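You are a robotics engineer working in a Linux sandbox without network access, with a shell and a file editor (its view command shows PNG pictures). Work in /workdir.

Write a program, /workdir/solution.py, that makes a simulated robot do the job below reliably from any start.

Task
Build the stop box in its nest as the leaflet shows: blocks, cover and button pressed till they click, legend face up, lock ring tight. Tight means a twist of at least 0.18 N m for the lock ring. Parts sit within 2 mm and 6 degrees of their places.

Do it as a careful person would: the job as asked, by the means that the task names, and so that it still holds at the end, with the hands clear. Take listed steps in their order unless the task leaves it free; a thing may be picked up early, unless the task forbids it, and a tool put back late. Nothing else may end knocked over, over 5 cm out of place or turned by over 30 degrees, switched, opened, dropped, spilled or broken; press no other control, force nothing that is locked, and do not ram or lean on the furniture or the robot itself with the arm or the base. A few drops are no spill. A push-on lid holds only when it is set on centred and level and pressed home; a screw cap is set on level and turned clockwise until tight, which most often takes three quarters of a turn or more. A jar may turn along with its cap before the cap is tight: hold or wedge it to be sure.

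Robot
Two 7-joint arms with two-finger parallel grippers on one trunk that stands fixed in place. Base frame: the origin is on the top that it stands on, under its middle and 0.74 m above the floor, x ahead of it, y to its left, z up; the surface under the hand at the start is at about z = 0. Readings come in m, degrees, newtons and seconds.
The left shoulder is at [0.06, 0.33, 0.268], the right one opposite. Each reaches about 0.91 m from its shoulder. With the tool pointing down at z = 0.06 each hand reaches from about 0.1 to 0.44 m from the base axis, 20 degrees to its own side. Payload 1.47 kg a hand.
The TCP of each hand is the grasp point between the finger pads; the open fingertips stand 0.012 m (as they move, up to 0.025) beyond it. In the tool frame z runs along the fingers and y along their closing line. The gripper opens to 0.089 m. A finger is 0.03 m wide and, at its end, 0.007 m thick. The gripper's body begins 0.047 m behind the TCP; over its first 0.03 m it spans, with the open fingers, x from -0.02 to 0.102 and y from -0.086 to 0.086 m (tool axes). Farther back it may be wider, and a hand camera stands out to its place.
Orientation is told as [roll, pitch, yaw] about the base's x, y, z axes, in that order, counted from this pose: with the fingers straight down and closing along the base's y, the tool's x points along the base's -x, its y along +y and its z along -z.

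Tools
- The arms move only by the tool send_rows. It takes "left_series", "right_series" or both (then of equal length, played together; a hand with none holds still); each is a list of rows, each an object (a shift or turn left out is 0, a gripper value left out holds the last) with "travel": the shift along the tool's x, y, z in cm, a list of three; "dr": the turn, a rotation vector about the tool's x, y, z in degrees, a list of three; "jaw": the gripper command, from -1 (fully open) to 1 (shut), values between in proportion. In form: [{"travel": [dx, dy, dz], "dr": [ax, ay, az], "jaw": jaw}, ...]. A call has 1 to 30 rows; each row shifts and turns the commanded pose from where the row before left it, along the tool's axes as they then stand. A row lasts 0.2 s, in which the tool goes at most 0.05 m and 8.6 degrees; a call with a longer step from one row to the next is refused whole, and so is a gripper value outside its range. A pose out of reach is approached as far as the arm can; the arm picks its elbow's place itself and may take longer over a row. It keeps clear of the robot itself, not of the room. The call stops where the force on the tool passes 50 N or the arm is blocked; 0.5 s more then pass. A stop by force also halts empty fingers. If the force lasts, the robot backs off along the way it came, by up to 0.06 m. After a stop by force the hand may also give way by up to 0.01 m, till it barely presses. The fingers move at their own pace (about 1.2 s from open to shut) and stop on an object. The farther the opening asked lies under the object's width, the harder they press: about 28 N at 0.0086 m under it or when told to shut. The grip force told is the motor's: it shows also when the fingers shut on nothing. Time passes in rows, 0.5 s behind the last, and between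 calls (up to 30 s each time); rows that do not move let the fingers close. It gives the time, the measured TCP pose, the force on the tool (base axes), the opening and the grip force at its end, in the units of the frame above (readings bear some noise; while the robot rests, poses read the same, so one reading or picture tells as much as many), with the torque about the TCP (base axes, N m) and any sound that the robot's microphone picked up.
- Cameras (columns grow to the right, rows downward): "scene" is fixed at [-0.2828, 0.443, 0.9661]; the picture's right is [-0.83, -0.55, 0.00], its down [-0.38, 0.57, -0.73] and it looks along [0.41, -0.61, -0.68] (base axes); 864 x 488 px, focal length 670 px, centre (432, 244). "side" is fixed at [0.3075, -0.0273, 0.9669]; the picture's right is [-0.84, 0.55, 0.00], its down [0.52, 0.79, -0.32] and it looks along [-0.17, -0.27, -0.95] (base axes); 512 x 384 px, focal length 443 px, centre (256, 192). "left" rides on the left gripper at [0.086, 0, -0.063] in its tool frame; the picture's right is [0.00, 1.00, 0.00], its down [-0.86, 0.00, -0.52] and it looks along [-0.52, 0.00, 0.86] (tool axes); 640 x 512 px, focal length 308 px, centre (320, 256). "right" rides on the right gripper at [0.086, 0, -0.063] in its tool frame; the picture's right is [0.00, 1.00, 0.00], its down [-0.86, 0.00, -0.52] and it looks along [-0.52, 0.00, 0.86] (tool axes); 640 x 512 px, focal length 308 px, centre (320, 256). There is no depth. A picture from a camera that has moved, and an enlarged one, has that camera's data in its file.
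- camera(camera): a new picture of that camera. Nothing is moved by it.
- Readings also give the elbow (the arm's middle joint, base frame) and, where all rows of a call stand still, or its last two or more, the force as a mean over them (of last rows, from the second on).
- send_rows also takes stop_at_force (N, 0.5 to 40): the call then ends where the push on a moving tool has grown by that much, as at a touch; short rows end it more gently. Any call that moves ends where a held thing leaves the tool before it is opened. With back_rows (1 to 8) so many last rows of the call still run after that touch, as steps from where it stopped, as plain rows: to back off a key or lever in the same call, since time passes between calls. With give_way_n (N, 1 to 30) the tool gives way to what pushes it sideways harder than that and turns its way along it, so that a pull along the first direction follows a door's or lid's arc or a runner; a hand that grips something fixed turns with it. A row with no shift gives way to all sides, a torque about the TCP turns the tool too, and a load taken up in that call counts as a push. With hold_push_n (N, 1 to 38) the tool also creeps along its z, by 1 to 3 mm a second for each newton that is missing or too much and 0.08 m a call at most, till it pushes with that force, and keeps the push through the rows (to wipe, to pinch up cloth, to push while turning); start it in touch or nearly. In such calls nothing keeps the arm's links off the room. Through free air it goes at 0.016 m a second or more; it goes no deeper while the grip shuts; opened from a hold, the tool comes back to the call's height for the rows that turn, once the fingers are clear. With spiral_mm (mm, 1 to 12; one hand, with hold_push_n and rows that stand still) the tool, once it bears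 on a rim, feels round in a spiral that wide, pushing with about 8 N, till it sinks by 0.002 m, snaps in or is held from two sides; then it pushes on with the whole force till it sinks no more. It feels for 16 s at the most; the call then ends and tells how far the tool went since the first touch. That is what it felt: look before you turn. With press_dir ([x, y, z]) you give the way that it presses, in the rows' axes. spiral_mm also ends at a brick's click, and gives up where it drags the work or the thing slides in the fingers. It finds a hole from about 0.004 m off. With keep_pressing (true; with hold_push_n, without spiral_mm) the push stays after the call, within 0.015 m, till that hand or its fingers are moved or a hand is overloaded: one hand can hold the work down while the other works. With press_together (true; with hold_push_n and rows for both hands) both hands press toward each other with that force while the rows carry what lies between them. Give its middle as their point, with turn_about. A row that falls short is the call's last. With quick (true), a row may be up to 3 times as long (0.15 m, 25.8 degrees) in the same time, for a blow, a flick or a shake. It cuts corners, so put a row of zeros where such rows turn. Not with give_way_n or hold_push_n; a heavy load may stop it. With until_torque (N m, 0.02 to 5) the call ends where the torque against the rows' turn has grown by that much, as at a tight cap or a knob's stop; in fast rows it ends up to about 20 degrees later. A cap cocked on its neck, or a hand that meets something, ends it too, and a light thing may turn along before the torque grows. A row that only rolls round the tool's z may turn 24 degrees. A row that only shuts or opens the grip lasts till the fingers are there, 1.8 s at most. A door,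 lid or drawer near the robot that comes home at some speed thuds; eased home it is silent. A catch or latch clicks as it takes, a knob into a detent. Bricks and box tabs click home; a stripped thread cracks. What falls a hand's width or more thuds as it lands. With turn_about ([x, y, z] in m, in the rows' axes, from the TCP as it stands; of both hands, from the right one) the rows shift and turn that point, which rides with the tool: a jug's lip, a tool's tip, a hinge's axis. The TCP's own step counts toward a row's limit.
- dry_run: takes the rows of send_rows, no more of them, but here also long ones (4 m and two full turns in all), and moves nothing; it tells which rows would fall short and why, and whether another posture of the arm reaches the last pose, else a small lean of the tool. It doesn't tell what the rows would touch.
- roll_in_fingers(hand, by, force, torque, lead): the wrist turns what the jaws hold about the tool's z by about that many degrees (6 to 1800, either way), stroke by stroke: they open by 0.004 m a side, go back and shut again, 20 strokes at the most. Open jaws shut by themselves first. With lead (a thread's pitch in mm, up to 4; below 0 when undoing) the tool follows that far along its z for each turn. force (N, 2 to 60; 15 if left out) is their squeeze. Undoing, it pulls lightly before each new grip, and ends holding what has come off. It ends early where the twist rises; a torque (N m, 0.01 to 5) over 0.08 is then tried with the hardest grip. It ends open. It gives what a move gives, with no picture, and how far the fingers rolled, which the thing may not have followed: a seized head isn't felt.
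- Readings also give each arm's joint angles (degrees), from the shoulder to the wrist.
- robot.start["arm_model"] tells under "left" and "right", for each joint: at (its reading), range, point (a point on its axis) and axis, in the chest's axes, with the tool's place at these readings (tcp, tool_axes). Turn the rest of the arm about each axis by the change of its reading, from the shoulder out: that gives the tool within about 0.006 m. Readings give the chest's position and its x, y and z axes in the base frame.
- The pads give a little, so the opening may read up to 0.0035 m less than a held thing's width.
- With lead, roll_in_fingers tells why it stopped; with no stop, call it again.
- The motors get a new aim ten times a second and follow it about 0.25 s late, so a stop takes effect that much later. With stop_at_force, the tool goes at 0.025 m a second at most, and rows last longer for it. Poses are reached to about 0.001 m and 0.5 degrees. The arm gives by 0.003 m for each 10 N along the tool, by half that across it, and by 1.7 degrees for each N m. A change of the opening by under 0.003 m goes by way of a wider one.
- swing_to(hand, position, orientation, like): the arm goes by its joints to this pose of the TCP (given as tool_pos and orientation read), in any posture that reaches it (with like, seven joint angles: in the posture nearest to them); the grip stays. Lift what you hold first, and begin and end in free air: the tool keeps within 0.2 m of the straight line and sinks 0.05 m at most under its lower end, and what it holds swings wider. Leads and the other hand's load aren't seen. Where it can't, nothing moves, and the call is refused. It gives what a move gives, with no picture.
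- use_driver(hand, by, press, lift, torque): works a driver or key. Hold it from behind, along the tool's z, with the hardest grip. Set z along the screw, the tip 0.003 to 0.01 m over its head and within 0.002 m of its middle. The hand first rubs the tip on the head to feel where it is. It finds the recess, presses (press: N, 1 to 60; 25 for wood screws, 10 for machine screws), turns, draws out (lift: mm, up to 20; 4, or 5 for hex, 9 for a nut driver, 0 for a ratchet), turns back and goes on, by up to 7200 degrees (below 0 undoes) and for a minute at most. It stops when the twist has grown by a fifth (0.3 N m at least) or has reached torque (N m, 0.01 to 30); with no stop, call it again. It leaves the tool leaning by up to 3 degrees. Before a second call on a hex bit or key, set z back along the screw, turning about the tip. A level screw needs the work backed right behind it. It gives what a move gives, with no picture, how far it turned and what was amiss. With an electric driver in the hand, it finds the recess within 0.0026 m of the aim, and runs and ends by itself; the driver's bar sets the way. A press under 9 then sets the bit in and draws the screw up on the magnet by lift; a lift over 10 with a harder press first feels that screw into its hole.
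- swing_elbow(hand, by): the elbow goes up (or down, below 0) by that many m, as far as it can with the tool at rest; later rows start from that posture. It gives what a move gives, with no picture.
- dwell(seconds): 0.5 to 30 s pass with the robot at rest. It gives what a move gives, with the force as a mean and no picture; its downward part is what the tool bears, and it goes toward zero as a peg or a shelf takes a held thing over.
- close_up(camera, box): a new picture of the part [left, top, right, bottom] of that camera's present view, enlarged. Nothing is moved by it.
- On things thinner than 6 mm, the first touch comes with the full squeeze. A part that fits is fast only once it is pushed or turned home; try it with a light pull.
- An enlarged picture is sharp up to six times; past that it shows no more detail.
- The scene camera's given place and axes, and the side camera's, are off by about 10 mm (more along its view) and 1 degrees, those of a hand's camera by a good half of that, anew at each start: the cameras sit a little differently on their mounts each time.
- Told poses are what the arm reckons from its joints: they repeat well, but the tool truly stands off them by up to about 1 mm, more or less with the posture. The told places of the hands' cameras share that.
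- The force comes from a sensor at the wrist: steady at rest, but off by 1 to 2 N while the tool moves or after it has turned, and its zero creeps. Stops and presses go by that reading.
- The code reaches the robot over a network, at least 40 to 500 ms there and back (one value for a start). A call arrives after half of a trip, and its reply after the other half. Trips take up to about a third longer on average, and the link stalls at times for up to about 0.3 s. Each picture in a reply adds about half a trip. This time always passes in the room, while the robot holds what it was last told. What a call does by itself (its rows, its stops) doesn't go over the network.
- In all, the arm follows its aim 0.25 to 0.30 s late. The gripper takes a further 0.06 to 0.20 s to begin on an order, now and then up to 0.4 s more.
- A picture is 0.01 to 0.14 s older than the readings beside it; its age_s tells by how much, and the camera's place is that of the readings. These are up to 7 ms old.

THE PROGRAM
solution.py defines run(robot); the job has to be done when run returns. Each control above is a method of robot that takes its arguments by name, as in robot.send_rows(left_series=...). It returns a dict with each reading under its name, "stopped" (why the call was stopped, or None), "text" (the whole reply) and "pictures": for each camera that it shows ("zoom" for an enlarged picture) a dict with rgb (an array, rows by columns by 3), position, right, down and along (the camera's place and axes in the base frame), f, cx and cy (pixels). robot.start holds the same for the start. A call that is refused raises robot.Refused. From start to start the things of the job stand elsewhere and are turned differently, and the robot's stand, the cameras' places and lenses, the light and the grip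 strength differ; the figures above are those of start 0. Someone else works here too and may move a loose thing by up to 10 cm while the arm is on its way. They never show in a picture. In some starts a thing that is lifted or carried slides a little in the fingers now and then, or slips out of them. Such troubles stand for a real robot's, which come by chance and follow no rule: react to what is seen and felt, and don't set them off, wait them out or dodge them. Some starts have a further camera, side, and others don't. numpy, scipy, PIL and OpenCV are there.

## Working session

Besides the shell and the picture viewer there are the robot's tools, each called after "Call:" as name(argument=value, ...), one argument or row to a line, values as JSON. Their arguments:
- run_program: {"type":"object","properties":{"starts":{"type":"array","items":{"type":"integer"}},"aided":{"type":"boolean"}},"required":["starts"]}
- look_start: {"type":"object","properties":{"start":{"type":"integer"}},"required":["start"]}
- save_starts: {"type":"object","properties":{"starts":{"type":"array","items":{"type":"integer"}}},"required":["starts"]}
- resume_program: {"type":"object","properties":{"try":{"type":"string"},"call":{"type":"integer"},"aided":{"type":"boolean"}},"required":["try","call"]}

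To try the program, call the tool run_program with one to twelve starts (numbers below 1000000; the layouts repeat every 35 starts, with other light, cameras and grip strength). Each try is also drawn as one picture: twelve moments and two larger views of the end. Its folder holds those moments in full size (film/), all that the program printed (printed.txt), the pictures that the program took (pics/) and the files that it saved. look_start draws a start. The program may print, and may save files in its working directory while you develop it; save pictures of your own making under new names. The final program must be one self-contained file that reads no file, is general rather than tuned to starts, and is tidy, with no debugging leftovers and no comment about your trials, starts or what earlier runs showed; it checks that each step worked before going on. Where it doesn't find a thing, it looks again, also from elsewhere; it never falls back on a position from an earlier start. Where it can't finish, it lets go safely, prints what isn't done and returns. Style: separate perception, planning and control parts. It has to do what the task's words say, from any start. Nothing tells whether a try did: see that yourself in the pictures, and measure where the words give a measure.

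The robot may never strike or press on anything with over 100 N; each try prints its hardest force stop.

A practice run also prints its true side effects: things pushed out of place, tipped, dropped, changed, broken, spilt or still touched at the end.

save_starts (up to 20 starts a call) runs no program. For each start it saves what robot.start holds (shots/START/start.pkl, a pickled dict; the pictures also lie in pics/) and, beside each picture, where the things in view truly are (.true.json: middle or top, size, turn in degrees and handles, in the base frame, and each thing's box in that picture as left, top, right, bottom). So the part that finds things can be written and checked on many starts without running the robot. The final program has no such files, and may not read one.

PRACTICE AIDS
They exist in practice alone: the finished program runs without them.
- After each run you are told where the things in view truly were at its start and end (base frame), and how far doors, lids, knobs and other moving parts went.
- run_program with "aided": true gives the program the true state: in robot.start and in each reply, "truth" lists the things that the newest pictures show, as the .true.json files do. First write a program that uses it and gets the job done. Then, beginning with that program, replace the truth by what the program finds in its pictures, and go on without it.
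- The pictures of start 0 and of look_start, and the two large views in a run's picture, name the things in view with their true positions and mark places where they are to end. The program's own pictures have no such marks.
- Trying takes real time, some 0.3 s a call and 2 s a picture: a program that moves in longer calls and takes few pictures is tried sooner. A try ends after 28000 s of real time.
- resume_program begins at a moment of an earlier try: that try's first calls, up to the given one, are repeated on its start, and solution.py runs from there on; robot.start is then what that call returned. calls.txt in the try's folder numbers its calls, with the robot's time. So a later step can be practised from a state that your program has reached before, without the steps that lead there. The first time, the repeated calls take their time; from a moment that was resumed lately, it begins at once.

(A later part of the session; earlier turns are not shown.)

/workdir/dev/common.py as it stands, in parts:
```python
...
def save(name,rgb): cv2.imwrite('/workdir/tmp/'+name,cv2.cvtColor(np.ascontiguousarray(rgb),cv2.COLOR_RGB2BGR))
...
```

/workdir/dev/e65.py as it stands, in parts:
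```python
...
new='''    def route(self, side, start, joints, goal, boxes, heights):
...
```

View /workdir/runs/085_start346/film.png

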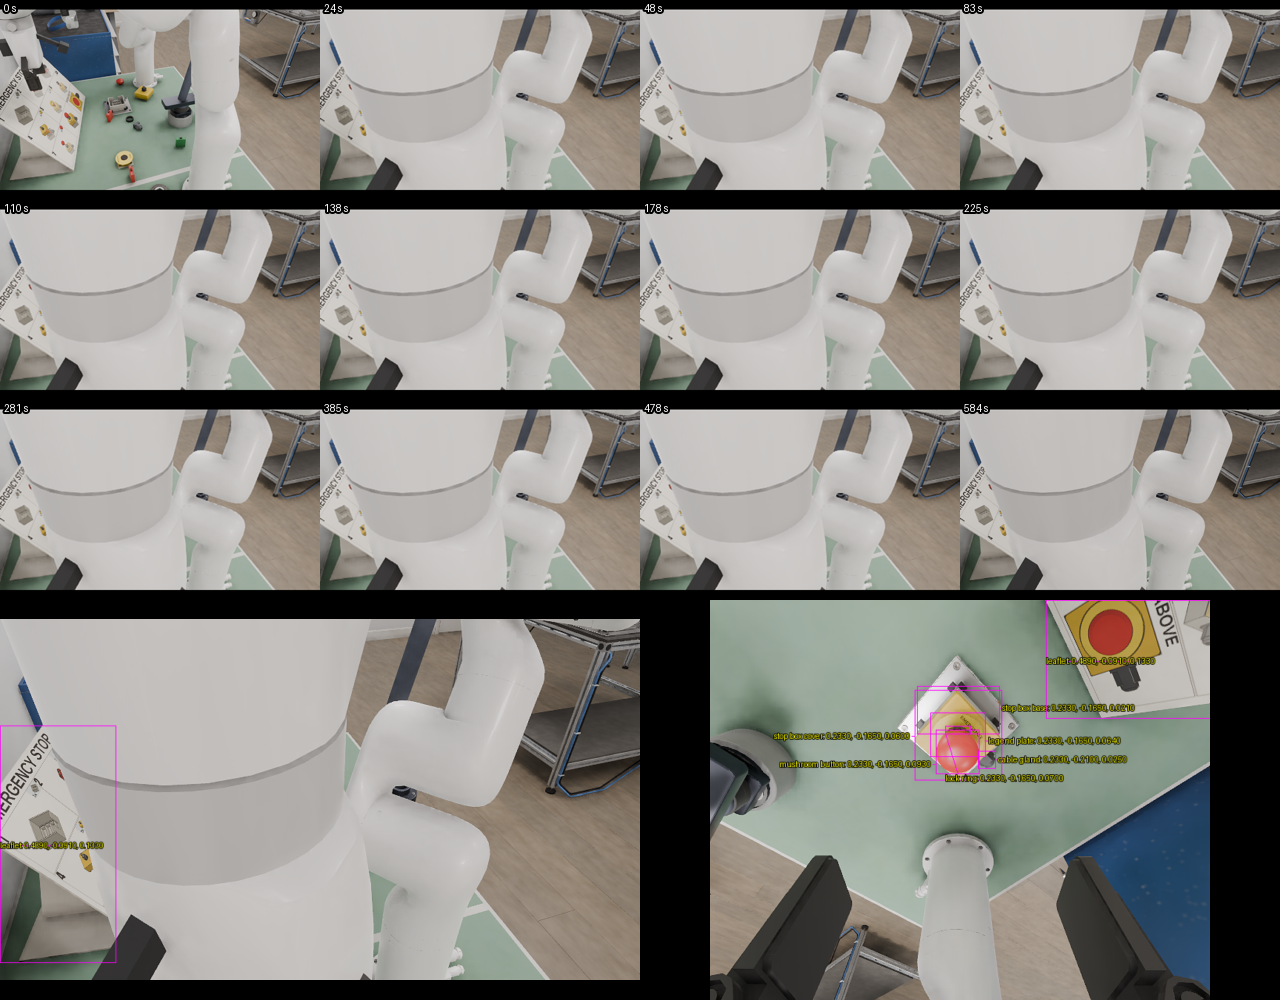

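View /workdir/runs/085_start346/pics/241_zoom.png

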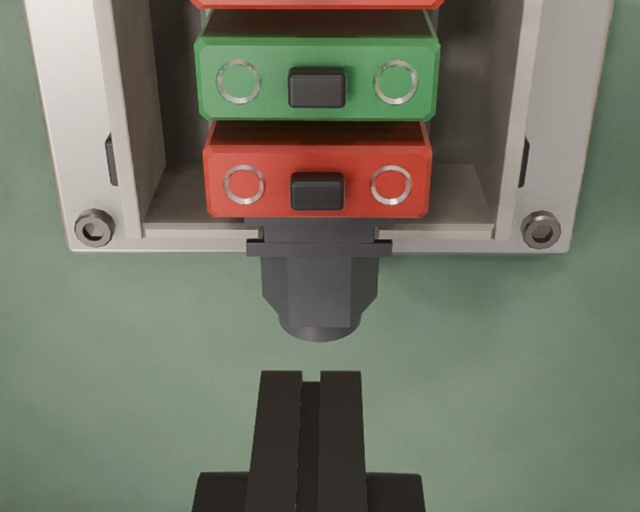

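```bash
cd /workdir && cat src/37_locate.py src/40_chain.py
```

```text
# ======================================================================================
# Perception: parts that have fallen or been moved, and may lie any way up
# ======================================================================================

def evidence(view, kind, known):
    """The pixels of a kind's colour: those of no known thing, the others, and how the rest speaks against it."""
    coloured, (covered, taken) = view.colours == kind.colours[0], np.zeros((2, *view.colours.shape), bool)
    for thing in known:
        if view.inside(view.project(thing.middle), -200):
            shape = grown(view.silhouette(thing.kind.solid, thing.pose), 2.5 * view.scale(thing.middle))
            covered |= shape
            if thing.kind.colours[:1] == kind.colours[:1]:
                taken |= shape
    own = coloured & ~taken
    if GREY in kind.colours:
        own |= (view.colours == GREY) & ~covered & grown(ndimage.binary_opening(own), 5 * view.focal / view.pose[2, 3])
    if GLARE in kind.colours:
        own |= (view.colours == GLARE) & ~covered
    unsure = covered | np.isin(view.colours, (*kind.colours, SHADE, DARK))
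    return own, coloured & taken, np.where(own | coloured | (view.colours == HIDDEN), 0, np.where(unsure, 0.4, 1))


def strays(views, kind, known):
    """Points at which two or more views show a patch of a kind's colour, each with how plainly they do."""
    masks, radius = [evidence(view, kind, known)[0] for view in views], kind.solid.radius
    fills = [ndimage.uniform_filter(mask * np.float32(1), int(1.5 * radius * view.focal / view.pose[2, 3]))
             for view, mask in zip(views, masks)]
    for view, mask in zip(views, masks):
        _, _, boxes, middles = cv2.connectedComponentsWithStats(closed(mask, 2).view(np.uint8))
        for (_, _, width, height, area), pixel in zip(boxes[1:], middles[1:]):
            points = np.array([view.on_level(pixel, level) for level in range(3, 110, 4)])
            across = 2 * radius * view.scale(points[0])
            if 0.25 < max(width, height) / across < 2 and area > max(0.025 * across ** 2, 15):
                agreed = sum((sample(fill, other.project(points)[None])[0] * other.inside(other.project(points))
                              for other, fill in zip(views, fills) if other is not view), np.zeros(len(points)))
                if agreed.max() > 0.06:
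                    yield agreed.max() * min(area / across ** 2, 0.25), points[agreed.argmax()]


class Cutout:
    """A small copy of the evidence that a view gives round a point."""
    RADIUS, SIZE = 22, 80

    def __init__(self, view, kind, point, known):
        self.view, self.kind = view, kind
        self.zoom = self.RADIUS / (view.scale(point) * kind.solid.radius)
        self.corner = view.project(point) * self.zoom - self.SIZE / 2
        window = np.c_[self.zoom * np.eye(2), -self.corner]
        self.own, self.taken, self.against = (
            cv2.warpAffine(ndimage.uniform_filter(layer.astype(np.float32), 3), window, (self.SIZE, self.SIZE))
            for layer in evidence(view, kind, known))
        grid, middle = np.mgrid[:self.SIZE, :self.SIZE][::-1].T.swapaxes(0, 1), np.full(2, self.SIZE / 2)
        for _ in range(6):
            near = self.own * (np.linalg.norm(grid - middle, axis=2) < 1.2 * self.RADIUS)
            middle = (np.tensordot(near, grid) + middle) / (near.sum() + 1)
        self.own, self.middle = near, (middle + self.corner) / self.zoom

    def overlap(self, pose):
        shape = self.view.silhouette(self.kind.solid, pose, self.corner, self.own.shape, self.zoom)
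        taken = self.taken[shape].sum()
        return (self.own[shape].sum() + 0.45 * taken) / (self.own.sum() + taken + self.against[shape].sum() + 20)


def crossing(cutouts, near):
    """The point nearest to the lines of sight through the middles of the patches."""
    weights, target = 0.01 * np.eye(3), 0.01 * np.asarray(near)
    for cutout in cutouts:
        eye = cutout.view.pose[:3, 3]
        ray = cutout.view.on_level(cutout.middle, 0) - eye
        across = np.eye(3) - np.outer(ray, ray) / (ray @ ray)
        weights, target = weights + across, target + across @ eye
    return np.linalg.solve(weights, target)


def attitudes(kind):
    """Turns that bring a shape into every attitude, about 16 degrees apart."""
    for index in range(80 if kind.period else 160):
        leant = turn(z=137.5 * index) @ turn(y=np.degrees(np.arccos(1 - (index + 0.5) / 80)))
        yield from (leant @ turn(z=spin) for spin in range(0, kind.period or 1, 15))


def outline_poses(views, kind, point, known):
    """The few poses whose silhouettes agree best with the views, and a function that rates a pose by that."""
    for _ in range(2):
        cutouts = [Cutout(view, kind, point, known) for view in views]
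        point = crossing(cutouts, point)
    centre = shift(*kind.solid.cloud[len(kind.solid.corners):].mean(0))

    def rate(pose):
        return np.mean([cutout.overlap(pose) for cutout in cutouts])

    def climb(pose):
        best = rate(pose)
        for step in (3, 1.5, 0.7):
            for move in np.tile(np.vstack([np.eye(6), -np.eye(6)]) * step * (1, 1, 1, 3, 3, 3), (3, 1)):
                nearby = pose @ centre @ motion(move) @ inverse(centre)
                score = rate(nearby)
                best, pose = (score, nearby) if score > best else (best, pose)
        return pose

    starts, poses = [], [shift(*point) @ turned @ inverse(centre) for turned in attitudes(kind)]
    for pose in sorted(poses, key=rate, reverse=True):
        if len(starts) < 8 and not any(kind.turn_between(pose, other) < 25 for other in starts):
            starts.append(pose)
    return sorted(map(climb, starts), key=rate, reverse=True)[:3], rate


def fit_in_views(views, kind, pose, screens, free):
    """Fits a thing to the edges of several views, free in all directions or only on the table."""
    middle = moved(pose, kind.solid.middle)
    frame = pose @ shift(*kind.solid.middle) if free else shift(*middle)
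    spread = (2, 2, 2, 6, 6, 6 if kind.period else FIXED) if free else table_spread(kind, pose)

    def place(values):
        return frame @ motion(values) @ inverse(frame) @ pose

    sights = [Sight(view, kind.solid, lambda values, back=inverse(view.pose): back @ place(values), kind.channels,
                    screens, slack=0.3) for view in views]
    values, shares = fit_edges(sights, spread, (2.5, 2, 1.5, 1, 0.7))
    return np.mean(shares), place(values)


def laid_flat(kind, pose):
    """The nearest pose that lies on the table with one of its axes straight up."""
    axis = pose[:3, np.abs(pose[2, :3]).argmax()]
    righting = np.eye(4)
    righting[:3, :3] = Rotation.align_vectors([UP], [axis * np.sign(axis[2])])[0].as_matrix()
    middle = moved(pose, kind.solid.middle)
    pose = shift(*middle) @ righting @ shift(*-middle) @ pose
    return stood(pose) if lean(pose) < 1 else shift(z=-moved(pose, kind.solid.corners)[:, 2].min()) @ pose


def resting_poses(views, kind, point):
    """For each side that a part may lie on, the pose on the table near a point that suits the edges best."""
    for side in (np.eye(4), turn(x=90), turn(y=90), turn(y=-90)):
        yield snap_to_edges(views, kind, laid_flat(kind, shift(*point) @ side @ shift(*-kind.solid.middle)), 10)


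def perches(seat):
    """Poses of a part that has dropped onto its seat, or hangs level or askew on what stands there."""
    askew = [turn(x=x, y=y) for x, y in ((18, 0), (-18, 0), (0, 18), (0, -18))]
    return [seat, shift(z=7) @ seat, shift(z=14) @ seat] + [shift(z=10) @ seat @ turned for turned in askew]


def darkness(view, width):
    """How much each pixel looks like part of a dark mark that many pixels wide; with no width, like black plastic."""
    if not width:
        return np.select([view.colours == colour for colour in (DARK, GREY, SHADE)], [1, 0.7, 0.4]).astype(np.float32)
    depth = ndimage.black_tophat(np.log(view.smooth.max(2) + 8), int(1.5 * width) + 3)
    return np.minimum(ndimage.maximum_filter(depth, 4) / 0.4, 1)


def marks_seen(views, kind, poses):
    """For each pose, how dark the views are where its marks would show; 0 if they would be hidden."""
    points, normals, width = kind.marks
    totals = np.zeros(len(poses))
    for view in views:
        dark = darkness(view, width * view.scale(poses[0][:3, 3]))
        for index, pose in enumerate(poses):
            eye = moved(inverse(pose), view.pose[:3, 3])
            sight = (eye - points) / np.linalg.norm(eye - points, axis=1, keepdims=True)
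            seen = ((sight * normals).sum(1) > 0.2) & ~kind.solid.crossed(points, eye)[0]
            totals[index] += np.mean(seen * (sample(dark, view.project(moved(pose, points))[None])[0] - 0.4))
    return totals / len(views)


def read_marks(views, kind, pose):
    """How plainly the views show a part's marks, and its pose with any lettering turned as they show it."""
    turned = [pose @ turn(z=angle) for angle in range(360 if kind.lettered else 1)]
    seen = marks_seen(views, kind, turned)
    best = ndimage.gaussian_filter1d(seen, 3, mode="wrap").argmax()
    note("   marks %.2f lean %.0f" % (seen.max(), lean(pose)))  #D
    return seen.max(), turned[best]


def hangs_free(thing, known):
    """Whether a thing would touch neither a level on which it may be laid out nor a known thing."""
    gaps = cKDTree(np.vstack([other.cloud for other in known])).query(thing.cloud)[0]
    return min(*(abs(thing.cloud[:, 2].min() - level) for level in thing.kind.supports), gaps.min()) > 6


def locate(views, kind, point, known, guesses):
    """How well several close views show a part at about a point, from 0 to 2, and that part.

    guesses are poses that it may have; a part without marks is taken to be the same way up as in the first.
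    """
    if len(views) < 2:
        return 0, None
    point = max(strays(views, kind, known), default=(0, point),
                key=lambda stray: stray[0] / (20 + apart(stray[1], point)))[1]
    poses, rate = outline_poses(views, kind, point, known)
    hiding = [(thing.kind.solid, thing.pose) for thing in known]

    def fitted(pose, free=True):
        share, pose = fit_in_views(views, kind, pose, hiding, free)
        sunk = max(-1.5 - moved(pose, kind.solid.corners)[:, 2].min(), 0)
        twin = any(other.kind is kind and other.contains(moved(pose, kind.solid.middle)) for other in known)
        note("   option share %.2f iou %.2f sunk %.1f lean %.0f" % (share, rate(pose), sunk, lean(pose)))  #D
        return share + rate(pose) - 0.05 * sunk - twin, pose

    def with_marks(score, pose):
        if not kind.marks:
            return pose[:3, 2] @ guesses[0][:3, 2], pose
        seen, pose = read_marks(views, kind, pose)
        return score + 1.2 * seen, pose

    def best_fit(starts, free):
        """The best fit from some starts, and its pose turned the way up that the marks tell."""
        best = max((fitted(pose, free) for pose in starts), key=SCORE)
        best = max(best, fitted(best[1], free), key=SCORE)
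        flipped = fitted(best[1] @ kind.flip if free else laid_flat(kind, best[1] @ kind.flip), free)
        return max(best[0], flipped[0]), max(with_marks(*best), with_marks(*flipped), key=SCORE)[1]

    starts = [*(pose @ roll for pose in poses for roll in kind.rolls), *guesses]
    resting = list(resting_poses(views, kind, moved(poses[0], kind.solid.middle)))
    score, pose = best_fit(starts + resting, free=True)
    flat_score, flat = best_fit([laid_flat(kind, start) for start in (pose, *starts[::3], *resting)], free=False)
    note("locate", kind.name, "%.2f flat %.2f" % (score, flat_score), moved(pose, kind.solid.middle), "lean %.1f %.1f" % (lean(pose), lean(flat)))  #D
    if flat_score > score - (0.3 if kind.turn_between(flat, pose) < 20 else 0.05):
        return max(score, flat_score), Thing(kind, flat, exact=lean(flat) > 1)
    thing = Thing(kind, pose, exact=True)
    return score - 0.3 * hangs_free(thing, known), thing


# ======================================================================================
# Planning: postures, grasps and routes
# ======================================================================================

ROUTE_HEIGHTS = (150, 200, 260, 330, 400)
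HOVER = 55  # how far over its place on a part a hand waits and looks


class Chain:
    """The seven joints of an arm."""

    def __init__(self, model, chest):
        self.rest = np.array(model["at"])
        self.limits = np.array(model["range"]) + (3, -3)
        self.points = moved(chest, np.multiply(model["point"], 1000))
        self.axes = np.array(model["axis"]) @ chest[:3, :3].T
        self.axes /= np.linalg.norm(self.axes, axis=1, keepdims=True)
        tool = shift(*np.multiply(model["tcp"], 1000))
        tool[:3, :3] = Rotation.from_matrix(np.transpose(model["tool_axes"])).as_matrix()
        self.tool = chest @ tool
        self.foot = self.points[0, :2]

    def forward(self, joints):
        """The tool's pose, and a point on each joint's axis with its direction."""
        frame, points, axes = np.eye(4), [], []
        for point, axis, angle in zip(self.points, self.axes, joints - self.rest):
            points.append(moved(frame, point))
            axes.append(frame[:3, :3] @ axis)
            step = turn(*axis * angle)
            step[:3, 3] = point - step[:3, :3] @ point
            frame = frame @ step
        return frame @ self.tool, np.array(points), np.array(axes)

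    def bearing(self, pose):
        x, y = pose[:2, 3] - self.foot
        return np.degrees(np.arctan2(y, x))

    def posture(self, goal):
        """The joint angles for a pose, or None. The elbow is on top, and leans a little when tightly folded."""
        sense, bearing = np.sign(self.axes[0, 2]), self.bearing(goal)
        if abs(bearing) > 125:
            return None
        joints = np.array([sense * bearing, 0, 0, 130, 0, 50, sense * wrap(bearing - heading(goal))])
        for _ in range(25):
            tool, points, axes = self.forward(joints)
            miss = np.r_[(goal[:3, 3] - tool[:3, 3]) / 4, tool[:3, :3] @ turn_between(tool, goal)]
            slopes = np.vstack([np.radians(np.cross(axes, tool[:3, 3] - points)).T / 4, axes.T])
            elbow = np.clip(165 - joints[3], -12, 0) - joints[2]
            step = np.linalg.lstsq(np.vstack([slopes, 0.01 * np.eye(7)[2]]), np.r_[miss, 0.01 * elbow], rcond=None)[0]
            before, joints = joints, np.clip(joints + step / max(1, np.abs(step).max() / 30), *self.limits.T)
            if np.abs(joints - before).max() < 0.05:
                break
        return joints if np.linalg.norm(miss) < 0.3 else None

    def chord(self, first, last):
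        """Postures between two others that keep the tool on a straight line, however it turns on the way."""
        count = max(3, int(np.abs(last - first).max() / 30))
        places = np.linspace(*(self.forward(joints)[0][:3, 3] for joints in (first, last)), count + 1)
        for place, joints in zip(places[1:-1], np.linspace(first, last, count + 1)[1:-1]):
            for _ in range(12):
                tool, points, axes = self.forward(joints)
                step = np.linalg.pinv(np.radians(np.cross(axes, tool[:3, 3] - points)).T) @ (place - tool[:3, 3])
                joints = np.clip(joints + step / max(1, np.abs(step).max() / 10), *self.limits.T)
            yield joints

    def reaches(self, goal, hover=None):
        """Whether the arm can come down to a pose, straight or by way of another, with its links clear of the trunk.

        Near its foot it gains a little more by leaning its elbow.
        """
        outward = turn(z=self.bearing(goal))[:3, 0]
        if self.posture(goal) is None and self.posture(shift(*20 * outward) @ goal) is None:
            return False
        above = self.posture(at_height(goal if hover is None else hover, ROUTE_HEIGHTS[0]))
        if above is None:
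            return False
        joints = self.forward(above)[1]
        return np.linalg.norm(np.linspace(joints[:-1, :2], joints[1:, :2], 12), axis=2).min() > 88
```

Call:
run_program(
  starts=[352,353,354,355,356,357,358,359,360,361,362,363],
)

```text
start 352: the program ran to its end; ended at 685 s after 442 calls; force stops 0; side effects: none; picture: runs/086_start352/film.png
truly, at the start (base frame, m): cable gland middle [0.334, -0.232, 0.01], turned 176.0 degrees; legend plate middle [0.358, -0.06, 0.018], turned -90.0 degrees; stop box cover middle [0.197, -0.491, 0.031], turned 127.0 degrees; lock ring middle [0.301, -0.574, 0.005], turned -81.0 degrees; mushroom button middle [0.489, -0.424, 0.014], turned -3.0 degrees; red contact block middle [0.473, -0.076, 0.022], turned 5.0 degrees; green contact block middle [0.322, -0.166, 0.022], turned 168.0 degrees; red contact block middle [0.461, -0.244, 0.022], turned -67.0 degrees; worn brake disc middle [0.283, 0.09, 0.008], turned -80.0 degrees; stop box base middle [0.333, -0.365, 0.021], turned -90.0 degrees; leaflet middle [0.629, -0.338, 0.133], turned -88.0 degrees; joint cover middle [0.323, 0.225, 0.083], turned -90.0 degrees; safety goggles middle [0.518, -0.88, 0.257], turned -80.0 degrees
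truly, at the end (base frame, m): cable gland middle [0.333, -0.41, 0.025], turned -90.0 degrees; legend plate middle [0.333, -0.365, 0.064], turned -90.0 degrees; stop box cover middle [0.333, -0.365, 0.06], turned 180.0 degrees; lock ring middle [0.333, -0.365, 0.07], turned -164.0 degrees; mushroom button middle [0.333, -0.365, 0.093], turned 177.0 degrees; red contact block middle [0.333, -0.381, 0.032], turned -91.0 degrees; green contact block middle [0.333, -0.365, 0.032], turned -90.0 degrees; red contact block middle [0.333, -0.349, 0.032], turned 90.0 degrees; stop box base middle [0.333, -0.365, 0.021], turned -90.0 degrees; leaflet middle [0.629, -0.338, 0.133], turned -88.0 degrees; joint cover middle [0.323, 0.225, 0.083], turned -90.0 degrees
Built: 5 parts clicked home, and the lock ring took 0.31 N m.

start 353: the program ran to its end; ended at 572 s after 508 calls; force stops 0; side effects: none; picture: runs/086_start353/film.png
truly, at the start (base frame, m): cable gland middle [0.406, 0.225, 0.01], turned -121.0 degrees; legend plate middle [0.308, 0.19, 0.018], turned -90.0 degrees; stop box cover middle [0.288, -0.302, 0.031], turned -66.0 degrees; lock ring middle [0.315, -0.003, 0.005], turned -58.0 degrees; mushroom button middle [0.154, -0.127, 0.014], turned 129.0 degrees; red contact block middle [0.416, -0.138, 0.022], turned -142.0 degrees; green contact block middle [0.19, 0.045, 0.022], turned 174.0 degrees; red contact block middle [0.252, 0.154, 0.022], turned -20.0 degrees; leaflet middle [0.559, -0.116, 0.133], turned -91.0 degrees; stop box base middle [0.283, -0.115, 0.021], turned -90.0 degrees; worn brake disc middle [0.233, 0.34, 0.008], turned -80.0 degrees
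truly, at the end (base frame, m): cable gland middle [0.283, -0.16, 0.025], turned -91.0 degrees; legend plate middle [0.283, -0.115, 0.064], turned -91.0 degrees; stop box cover middle [0.283, -0.115, 0.06], turned -91.0 degrees; lock ring middle [0.283, -0.115, 0.07], turned -84.0 degrees; mushroom button middle [0.283, -0.115, 0.093], turned 113.0 degrees; red contact block middle [0.283, -0.099, 0.032], turned -91.0 degrees; green contact block middle [0.283, -0.115, 0.032], turned 89.0 degrees; red contact block middle [0.283, -0.131, 0.032], turned 89.0 degrees; stop box base middle [0.283, -0.115, 0.021], turned -91.0 degrees; joint cover middle [0.273, 0.475, 0.083], turned -90.0 degrees; leaflet middle [0.559, -0.116, 0.133], turned -91.0 degrees; leaflet middle [0.572, 0.545, 0.133], turned -90.0 degrees; worn brake disc middle [0.233, 0.34, 0.008], turned -80.0 degrees
truly, parts that move: top tool cabinet drawer slides from 0 (shut) to 375 (open) mm: 0 at the start, 0 to 0 on the way, 0 at the end; second tool cabinet drawer slides from 0 (shut) to 375 (open) mm: 0 at the start, 0 to 0 on the way, 0 at the end
Trying again: the fingers did not get hold of the ring.
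Built: 5 parts clicked home, and the lock ring took 0.30 N m.

start 354: the program ran to its end; ended at 791 s after 691 calls; force stops 0; side effects: none; picture: runs/086_start354/film.png
truly, at the start (base frame, m): cable gland middle [0.466, -0.318, 0.01], turned -82.0 degrees; legend plate middle [0.358, -0.06, 0.018], turned -90.0 degrees; stop box cover middle [0.37, -0.502, 0.031], turned 132.0 degrees; lock ring middle [0.33, -0.254, 0.005], turned 11.0 degrees; mushroom button middle [0.267, -0.263, 0.014], turned -57.0 degrees; red contact block middle [0.212, -0.321, 0.022], turned -15.0 degrees; green contact block middle [0.418, -0.182, 0.022], turned -152.0 degrees; red contact block middle [0.224, -0.199, 0.022], turned 113.0 degrees; stop box base middle [0.333, -0.365, 0.021], turned -90.0 degrees; leaflet middle [0.619, -0.276, 0.133], turned -94.0 degrees; worn brake disc middle [0.283, 0.09, 0.008], turned -80.0 degrees; joint cover middle [0.323, 0.225, 0.083], turned -90.0 degrees; safety goggles middle [0.518, -0.88, 0.257], turned -80.0 degrees
truly, at the end (base frame, m): cable gland middle [0.333, -0.41, 0.025], turned -91.0 degrees; legend plate middle [0.333, -0.365, 0.064], turned -90.0 degrees; stop box cover middle [0.333, -0.365, 0.06], turned 179.0 degrees; lock ring middle [0.333, -0.365, 0.07], turned 2.0 degrees; mushroom button middle [0.333, -0.365, 0.093], turned -132.0 degrees; red contact block middle [0.333, -0.349, 0.032], turned 89.0 degrees; green contact block middle [0.333, -0.365, 0.032], turned -91.0 degrees; red contact block middle [0.333, -0.381, 0.032], turned -91.0 degrees; stop box base middle [0.333, -0.365, 0.021], turned -91.0 degrees; leaflet middle [0.619, -0.276, 0.133], turned -94.0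 degrees; joint cover middle [0.323, 0.225, 0.083], turned -90.0 degrees
Trying again: the red block slipped out of the fingers.
Trying again: the green block slipped out of the fingers.
Built: 5 parts clicked home, and the lock ring took 0.29 N m.

start 355: the program ran to its end; ended at 627 s after 467 calls; force stops 0; side effects: none; picture: runs/086_start355/film.png
truly, at the start (base frame, m): cable gland middle [0.149, -0.158, 0.01], turned 84.0 degrees; legend plate middle [0.258, -0.06, 0.018], turned -90.0 degrees; stop box cover middle [0.287, -0.208, 0.031], turned 162.0 degrees; lock ring middle [0.362, -0.427, 0.005], turned -18.0 degrees; mushroom button middle [0.194, -0.246, 0.014], turned 24.0 degrees; red contact block middle [0.261, -0.485, 0.022], turned 172.0 degrees; green contact block middle [0.23, 0.016, 0.022], turned -24.0 degrees; red contact block middle [0.324, -0.117, 0.022], turned 179.0 degrees; stop box base middle [0.233, -0.365, 0.021], turned -90.0 degrees; leaflet middle [0.529, -0.33, 0.133], turned -91.0 degrees; leaflet middle [0.522, 0.295, 0.133], turned -90.0 degrees; joint cover middle [0.223, 0.225, 0.083], turned -90.0 degrees; worn brake disc middle [0.183, 0.09, 0.008], turned -80.0 degrees
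truly, at the end (base frame, m): cable gland middle [0.232, -0.41, 0.025], turned -91.0 degrees; legend plate middle [0.233, -0.365, 0.064], turned -92.0 degrees; stop box cover middle [0.233, -0.365, 0.06], turned 89.0 degrees; lock ring middle [0.233, -0.365, 0.07], turned 108.0 degrees; mushroom button middle [0.233, -0.365, 0.093], turned -24.0 degrees; red contact block middle [0.233, -0.381, 0.032], turned 89.0 degrees; green contact block middle [0.233, -0.365, 0.032], turned 89.0 degrees; red contact block middle [0.233, -0.349, 0.032], turned 89.0 degrees; stop box base middle [0.233, -0.365, 0.021], turned -91.0 degrees; leaflet middle [0.529, -0.33, 0.133], turned -91.0 degrees; joint cover middle [0.223, 0.225, 0.083], turned -90.0 degrees; leaflet middle [0.522, 0.295, 0.133], turned -90.0 degrees
Built: 5 parts clicked home, and the lock ring took 0.26 N m.

start 356: the program ran to its end; ended at 620 s after 463 calls; force stops 0; side effects: none; picture: runs/086_start356/film.png
truly, at the start (base frame, m): cable gland middle [0.3, -0.476, 0.01], turned -141.0 degrees; legend plate middle [0.358, -0.06, 0.018], turned -90.0 degrees; stop box cover middle [0.416, -0.531, 0.031], turned 177.0 degrees; lock ring middle [0.443, -0.367, 0.005], turned 49.0 degrees; mushroom button middle [0.203, -0.612, 0.014], turned 114.0 degrees; red contact block middle [0.413, -0.2, 0.022], turned 102.0 degrees; green contact block middle [0.187, -0.25, 0.022], turned 130.0 degrees; red contact block middle [0.255, -0.28, 0.022], turned -97.0 degrees; safety goggles middle [0.518, -0.88, 0.257], turned -80.0 degrees; joint cover middle [0.323, 0.225, 0.083], turned -90.0 degrees; worn brake disc middle [0.283, 0.09, 0.008], turned -80.0 degrees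; leaflet middle [0.622, 0.295, 0.133], turned -90.0 degrees; leaflet middle [0.625, -0.328, 0.133], turned -91.0 degrees; top tool cabinet drawer middle [0.416, -1.03, 0.123], slid to 0.0 (shut 0.0, open 0.375); stop box base middle [0.333, -0.365, 0.021], turned -90.0 degrees
truly, at the end (base frame, m): cable gland middle [0.333, -0.41, 0.025], turned -91.0 degrees; legend plate middle [0.333, -0.365, 0.064], turned -91.0 degrees; stop box cover middle [0.333, -0.365, 0.06], turned 89.0 degrees; lock ring middle [0.333, -0.365, 0.07], turned 175.0 degrees; mushroom button middle [0.333, -0.365, 0.093], turned 68.0 degrees; red contact block middle [0.333, -0.381, 0.032], turned -91.0 degrees; red contact block middle [0.333, -0.349, 0.032], turned 89.0 degrees; stop box base middle [0.333, -0.365, 0.021], turned -91.0 degrees; leaflet middle [0.625, -0.328, 0.133], turned -91.0 degrees; joint cover middle [0.323, 0.225, 0.083], turned -90.0 degrees
truly, parts that move: top tool cabinet drawer slides from 0 (shut) to 375 (open) mm: 0 at the start, 0 to 0 on the way, 0 at the end
Built: 5 parts clicked home, and the lock ring took 0.28 N m.

start 357: the program ran to its end; ended at 527 s after 445 calls; force stops 0; side effects: none; picture: runs/086_start357/film.png
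truly, at the start (base frame, m): cable gland middle [0.342, -0.201, 0.01], turned -56.0 degrees; legend plate middle [0.358, -0.06, 0.018], turned -90.0 degrees; stop box cover middle [0.382, -0.562, 0.031], turned 6.0 degrees; lock ring middle [0.414, -0.201, 0.005], turned 173.0 degrees; mushroom button middle [0.231, -0.373, 0.014], turned -145.0 degrees; red contact block middle [0.136, -0.143, 0.022], turned 18.0 degrees; green contact block middle [0.435, -0.306, 0.022], turned -14.0 degrees; red contact block middle [0.325, -0.274, 0.022], turned -52.0 degrees; worn brake disc middle [0.283, 0.09, 0.008], turned -80.0 degrees; joint cover middle [0.323, 0.225, 0.083], turned -90.0 degrees; stop box base middle [0.333, -0.365, 0.021], turned -90.0 degrees; safety goggles middle [0.518, -0.88, 0.257], turned -80.0 degrees; leaflet middle [0.628, -0.337, 0.133], turned -89.0 degrees
truly, at the end (base frame, m): cable gland middle [0.333, -0.41, 0.025], turned -91.0 degrees; legend plate middle [0.333, -0.365, 0.064], turned -91.0 degrees; stop box cover middle [0.333, -0.365, 0.06], turned -91.0 degrees; lock ring middle [0.333, -0.365, 0.07], turned 122.0 degrees; mushroom button middle [0.333, -0.365, 0.093], turned -11.0 degrees; red contact block middle [0.333, -0.381, 0.032], turned -91.0 degrees; green contact block middle [0.333, -0.365, 0.032], turned 89.0 degrees; red contact block middle [0.333, -0.349, 0.032], turned -91.0 degrees; stop box base middle [0.333, -0.365, 0.021], turned -91.0 degrees; leaflet middle [0.628, -0.337, 0.133], turned -89.0 degrees; joint cover middle [0.323, 0.225, 0.083], turned -90.0 degrees
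Built: 5 parts clicked home, and the lock ring took 0.25 N m.

start 358: the program ran to its end; ended at 558 s after 475 calls; force stops 0; side effects: none; picture: runs/086_start358/film.png
truly, at the start (base frame, m): cable gland middle [0.197, -0.444, 0.01], turned -163.0 degrees; legend plate middle [0.358, -0.06, 0.018], turned -90.0 degrees; stop box cover middle [0.293, -0.553, 0.031], turned 98.0 degrees; lock ring middle [0.491, -0.159, 0.005], turned 77.0 degrees; mushroom button middle [0.399, -0.472, 0.014], turned 45.0 degrees; red contact block middle [0.199, -0.244, 0.022], turned 113.0 degrees; green contact block middle [0.27, -0.212, 0.022], turned 106.0 degrees; red contact block middle [0.465, -0.237, 0.022], turned -68.0 degrees; safety goggles middle [0.518, -0.88, 0.257], turned -80.0 degrees; joint cover middle [0.323, 0.225, 0.083], turned -90.0 degrees; worn brake disc middle [0.283, 0.09, 0.008], turned -80.0 degrees; top tool cabinet drawer middle [0.416, -1.03, 0.123], slid to 0.0 (shut 0.0, open 0.375); leaflet middle [0.622, 0.295, 0.133], turned -90.0 degrees; stop box base middle [0.333, -0.365, 0.021], turned -90.0 degrees
truly, at the end (base frame, m): cable gland middle [0.333, -0.41, 0.025], turned -91.0 degrees; legend plate middle [0.333, -0.365, 0.064], turned -91.0 degrees; stop box cover middle [0.333, -0.365, 0.06], turned 89.0 degrees; lock ring middle [0.333, -0.365, 0.07], turned -37.0 degrees; mushroom button middle [0.333, -0.365, 0.093], turned 76.0 degrees; red contact block middle [0.333, -0.381, 0.032], turned 90.0 degrees; green contact block middle [0.333, -0.365, 0.032], turned -91.0 degrees; red contact block middle [0.333, -0.349, 0.032], turned 89.0 degrees; stop box base middle [0.333, -0.365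, 0.021], turned -91.0 degrees; leaflet middle [0.634, -0.4, 0.133], turned -90.0 degrees; joint cover middle [0.323, 0.225, 0.083], turned -90.0 degrees
truly, parts that move: top tool cabinet drawer slides from 0 (shut) to 375 (open) mm: 0 at the start, 0 to 0 on the way, 0 at the end
Built: 5 parts clicked home, and the lock ring took 0.26 N m.

start 359: the program ran to its end; ended at 1058 s after 730 calls; force stops 0; side effects: none; picture: runs/086_start359/film.png
truly, at the start (base frame, m): cable gland middle [0.442, -0.08, 0.01], turned 76.0 degrees; legend plate middle [0.358, -0.06, 0.018], turned -90.0 degrees; stop box cover middle [0.45, -0.286, 0.031], turned -155.0 degrees; lock ring middle [0.224, -0.451, 0.005], turned -79.0 degrees; mushroom button middle [0.281, -0.191, 0.014], turned -26.0 degrees; red contact block middle [0.314, -0.292, 0.022], turned 145.0 degrees; green contact block middle [0.438, -0.174, 0.022], turned -172.0 degrees; red contact block middle [0.157, 0.002, 0.022], turned 58.0 degrees; worn brake disc middle [0.283, 0.09, 0.008], turned -80.0 degrees; joint cover middle [0.323, 0.225, 0.083], turned -90.0 degrees; stop box base middle [0.333, -0.365, 0.021], turned -90.0 degrees; leaflet middle [0.626, -0.357, 0.133], turned -87.0 degrees; safety goggles middle [0.518, -0.88, 0.257], turned -80.0 degrees; leaflet middle [0.622, 0.295, 0.133], turned -90.0 degrees
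truly, at the end (base frame, m): cable gland middle [0.332, -0.41, 0.025], turned -91.0 degrees; legend plate middle [0.333, -0.365, 0.064], turned -91.0 degrees; stop box cover middle [0.333, -0.365, 0.06], turned -91.0 degrees; lock ring middle [0.333, -0.365, 0.07], turned -54.0 degrees; mushroom button middle [0.333, -0.365, 0.093], turned -57.0 degrees; red contact block middle [0.333, -0.381, 0.032], turned -90.0 degrees; green contact block middle [0.333, -0.365, 0.032], turned -91.0 degrees; red contact block middle [0.333, -0.349, 0.032], turned -91.0 degrees; stop box base middle [0.333, -0.365, 0.021], turned -91.0 degrees; leaflet middle [0.626, -0.357, 0.133], turned -87.0 degrees; joint cover middle [0.323, 0.225, 0.083], turned -90.0 degrees
Trying again: the cover slipped out of the fingers.
Trying again: the cover slipped out of the fingers.
Trying again: the cover slipped out of the fingers.
Built: 5 parts clicked home, and the lock ring took 0.28 N m.

start 360: the program ran to its end; ended at 616 s after 487 calls; force stops 0; side effects: none; picture: runs/086_start360/film.png
truly, at the start (base frame, m): cable gland middle [0.395, -0.113, 0.01], turned -129.0 degrees; legend plate middle [0.308, 0.19, 0.018], turned -90.0 degrees; stop box cover middle [0.289, -0.247, 0.031], turned -128.0 degrees; lock ring middle [0.297, -0.001, 0.005], turned 176.0 degrees; mushroom button middle [0.137, -0.207, 0.014], turned 74.0 degrees; red contact block middle [0.137, -0.096, 0.022], turned -23.0 degrees; green contact block middle [0.416, -0.178, 0.022], turned 110.0 degrees; red contact block middle [0.179, 0.087, 0.022], turned 163.0 degrees; safety goggles middle [0.468, -0.63, 0.257], turned -80.0 degrees; leaflet middle [0.577, -0.056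, 0.133], turned -91.0 degrees; stop box base middle [0.283, -0.115, 0.021], turned -90.0 degrees; top tool cabinet drawer middle [0.366, -0.78, 0.123], slid to 0.0 (shut 0.0, open 0.375)
truly, at the end (base frame, m): cable gland middle [0.283, -0.16, 0.025], turned -91.0 degrees; legend plate middle [0.283, -0.115, 0.064], turned -91.0 degrees; stop box cover middle [0.283, -0.115, 0.06], turned 179.0 degrees; lock ring middle [0.283, -0.115, 0.07], turned 153.0 degrees; mushroom button middle [0.283, -0.115, 0.093], turned 57.0 degrees; red contact block middle [0.283, -0.131, 0.032], turned -91.0 degrees; green contact block middle [0.283, -0.115, 0.032], turned -91.0 degrees; red contact block middle [0.283, -0.099, 0.032], turned 89.0 degrees; stop box base middle [0.283, -0.115, 0.021], turned -91.0 degrees; joint cover middle [0.273, 0.475, 0.083], turned -90.0 degrees; leaflet middle [0.577, -0.056, 0.133], turned -91.0 degrees; leaflet middle [0.572, 0.545, 0.133], turned -90.0 degrees; worn brake disc middle [0.233, 0.34, 0.008], turned -80.0 degrees
truly, parts that move: top tool cabinet drawer slides from 0 (shut) to 375 (open) mm: 0 at the start, 0 to 0 on the way, 0 at the end
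Built: 5 parts clicked home, and the lock ring took 0.26 N m.

start 361: the program ran to its end; ended at 644 s after 554 calls; force stops 0; side effects: none; picture: runs/086_start361/film.png
truly, at the start (base frame, m): cable gland middle [0.278, -0.118, 0.01], turned -114.0 degrees; legend plate middle [0.358, -0.06, 0.018], turned -90.0 degrees; stop box cover middle [0.359, -0.233, 0.031], turned -4.0 degrees; lock ring middle [0.435, -0.208, 0.005], turned 72.0 degrees; mushroom button middle [0.442, -0.31, 0.014], turned 18.0 degrees; red contact block middle [0.236, -0.253, 0.022], turned 140.0 degrees; green contact block middle [0.193, -0.485, 0.022], turned -104.0 degrees; red contact block middle [0.164, -0.34, 0.022], turned 5.0 degrees; worn brake disc middle [0.283, 0.09, 0.008], turned -80.0 degrees; joint cover middle [0.323, 0.225, 0.083], turned -90.0 degrees; leaflet middle [0.61, -0.322, 0.133], turned -92.0 degrees; stop box base middle [0.333, -0.365, 0.021], turned -90.0 degrees; safety goggles middle [0.518, -0.88, 0.257], turned -80.0 degrees; leaflet middle [0.622, 0.295, 0.133], turned -90.0 degrees
truly, at the end (base frame, m): cable gland middle [0.333, -0.41, 0.025], turned -91.0 degrees; legend plate middle [0.333, -0.365, 0.064], turned -91.0 degrees; stop box cover middle [0.333, -0.365, 0.06], turned -1.0 degrees; lock ring middle [0.333, -0.365, 0.07], turned -85.0 degrees; mushroom button middle [0.333, -0.365, 0.093], turned -147.0 degrees; red contact block middle [0.333, -0.381, 0.032], turned 89.0 degrees; green contact block middle [0.333, -0.365, 0.032], turned -91.0 degrees; red contact block middle [0.333, -0.349, 0.032], turned -91.0 degrees; stop box base middle [0.333, -0.365, 0.021], turned -91.0 degrees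; leaflet middle [0.61, -0.322, 0.133], turned -92.0 degrees; joint cover middle [0.323, 0.225, 0.083], turned -90.0 degrees
Built: 5 parts clicked home, and the lock ring took 0.28 N m.

start 362: the program ran to its end; ended at 721 s after 490 calls; force stops 0; side effects: none; picture: runs/086_start362/film.png
truly, at the start (base frame, m): cable gland middle [0.36, -0.203, 0.01], turned -150.0 degrees; legend plate middle [0.358, -0.06, 0.018], turned -90.0 degrees; stop box cover middle [0.234, -0.465, 0.031], turned 171.0 degrees; lock ring middle [0.128, -0.477, 0.005], turned -71.0 degrees; mushroom button middle [0.422, -0.552, 0.014], turned -167.0 degrees; red contact block middle [0.217, -0.388, 0.022], turned -161.0 degrees; green contact block middle [0.457, -0.335, 0.022], turned 81.0 degrees; red contact block middle [0.24, -0.186, 0.022], turned -2.0 degrees; worn brake disc middle [0.283, 0.09, 0.008], turned -80.0 degrees; joint cover middle [0.323, 0.225, 0.083], turned -90.0 degrees; leaflet middle [0.631, -0.334, 0.133], turned -91.0 degrees; leaflet middle [0.622, 0.295, 0.133], turned -90.0 degrees; stop box base middle [0.333, -0.365, 0.021], turned -90.0 degrees; safety goggles middle [0.518, -0.88, 0.257], turned -80.0 degrees
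truly, at the end (base frame, m): cable gland middle [0.332, -0.41, 0.025], turned -91.0 degrees; legend plate middle [0.333, -0.365, 0.064], turned -91.0 degrees; stop box cover middle [0.333, -0.365, 0.06], turned 179.0 degrees; lock ring middle [0.333, -0.365, 0.07], turned 11.0 degrees; mushroom button middle [0.333, -0.365, 0.093], turned -138.0 degrees; red contact block middle [0.333, -0.349, 0.032], turned -90.0 degrees; green contact block middle [0.333, -0.365, 0.032], turned 89.0 degrees; red contact block middle [0.333, -0.381, 0.032], turned -91.0 degrees; stop box base middle [0.333, -0.365, 0.021], turned -91.0 degrees; leaflet middle [0.631, -0.334, 0.133], turned -91.0 degrees; joint cover middle [0.323, 0.225, 0.083], turned -90.0 degrees
Built: 5 parts clicked home, and the lock ring took 0.27 N m.

start 363: the program ran to its end; ended at 512 s after 470 calls; force stops 0; side effects: none; picture: runs/086_start363/film.png
truly, at the start (base frame, m): cable gland middle [0.415, -0.449, 0.01], turned 143.0 degrees; legend plate middle [0.358, -0.06, 0.018], turned -90.0 degrees; stop box cover middle [0.216, -0.34, 0.031], turned 14.0 degrees; lock ring middle [0.322, -0.581, 0.005], turned -43.0 degrees; mushroom button middle [0.194, -0.578, 0.014], turned -103.0 degrees; red contact block middle [0.171, -0.247, 0.022], turned -128.0 degrees; green contact block middle [0.401, -0.164, 0.022], turned 54.0 degrees; red contact block middle [0.369, -0.257, 0.022], turned 50.0 degrees; worn brake disc middle [0.283, 0.09, 0.008], turned -80.0 degrees; joint cover middle [0.323, 0.225, 0.083], turned -90.0 degrees; leaflet middle [0.601, -0.32, 0.133], turned -87.0 degrees; leaflet middle [0.622, 0.295, 0.133], turned -90.0 degrees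; stop box base middle [0.333, -0.365, 0.021], turned -90.0 degrees
truly, at the end (base frame, m): cable gland middle [0.333, -0.41, 0.025], turned -90.0 degrees; legend plate middle [0.333, -0.365, 0.064], turned -91.0 degrees; stop box cover middle [0.333, -0.365, 0.06], turned 0.0 degrees; lock ring middle [0.333, -0.365, 0.07], turned -126.0 degrees; mushroom button middle [0.333, -0.365, 0.093], turned -178.0 degrees; green contact block middle [0.333, -0.365, 0.032], turned -90.0 degrees; red contact block middle [0.333, -0.349, 0.032], turned -90.0 degrees; stop box base middle [0.333, -0.365, 0.021], turned -90.0 degrees; leaflet middle [0.601, -0.32, 0.133], turned -87.0 degrees; joint cover middle [0.323, 0.225, 0.083], turned -90.0 degrees
Built: 5 parts clicked home, and the lock ring took 0.30 N m.
```

```bash
cd /workdir && cmp solution.py runs/086_start363/solution.py && cmp solution.py runs/084_start328/solution.py && cmp solution.py dev/final_e75.py && echo "same file" && python3 dev/lint.py; grep -n "note(\|log_\|#D\|debug\|traceback\|open(\|truth" solution.py
echo "--- tries with each kind of retry"
for k in "slipped out" "no longer where" "did not get hold" "does not sit"; do echo "$k: $(grep -l "$k" runs/08[456]_start*/printed.txt | wc -l) tries, $(cat runs/08[456]_start*/printed.txt | grep -c "$k") times"; done
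echo "built: $(grep -l '^Built: 5' runs/08[456]_start*/printed.txt | wc -l)"; grep -ho "took 0\.[0-9]*" runs/08[456]_start*/printed.txt | sort | uniq -c
python3 - <<'EOF'
import glob
from PIL import Image, ImageDraw
rows=[]
for s in (356,363):
    fs=sorted(glob.glob(f'/workdir/runs/086_start{s}/pics/*_zoom.png'))
    rows.append((s,fs[-26:-10]))
W,H=200,160
sheet=Image.new('RGB',(8*W,4*H))
d=ImageDraw.Draw(sheet)
for r,(s,fs) in enumerate(rows):
    for i,f in enumerate(fs):
        x,y=(i%8)*W,(2*r+i//8)*H
        sheet.paste(Image.open(f).convert('RGB').resize((W,H)),(x,y))
        d.text((x+3,y+3),f'{s} {f.split("/")[-1][:3]}',fill=(0,0,255))
sheet.save('/tmp/blocks_check.png')
EOF
```

```text
same file
unused def run
2425 lines
--- tries with each kind of retry
slipped out: 10 tries, 16 times
no longer where: 6 tries, 6 times
did not get hold: 2 tries, 2 times
does not sit: 3 tries, 3 times
built: 36
      1 took 0.23
      1 took 0.25
      9 took 0.26
      8 took 0.27
      9 took 0.28
      4 took 0.29
      2 took 0.30
      2 took 0.31
```

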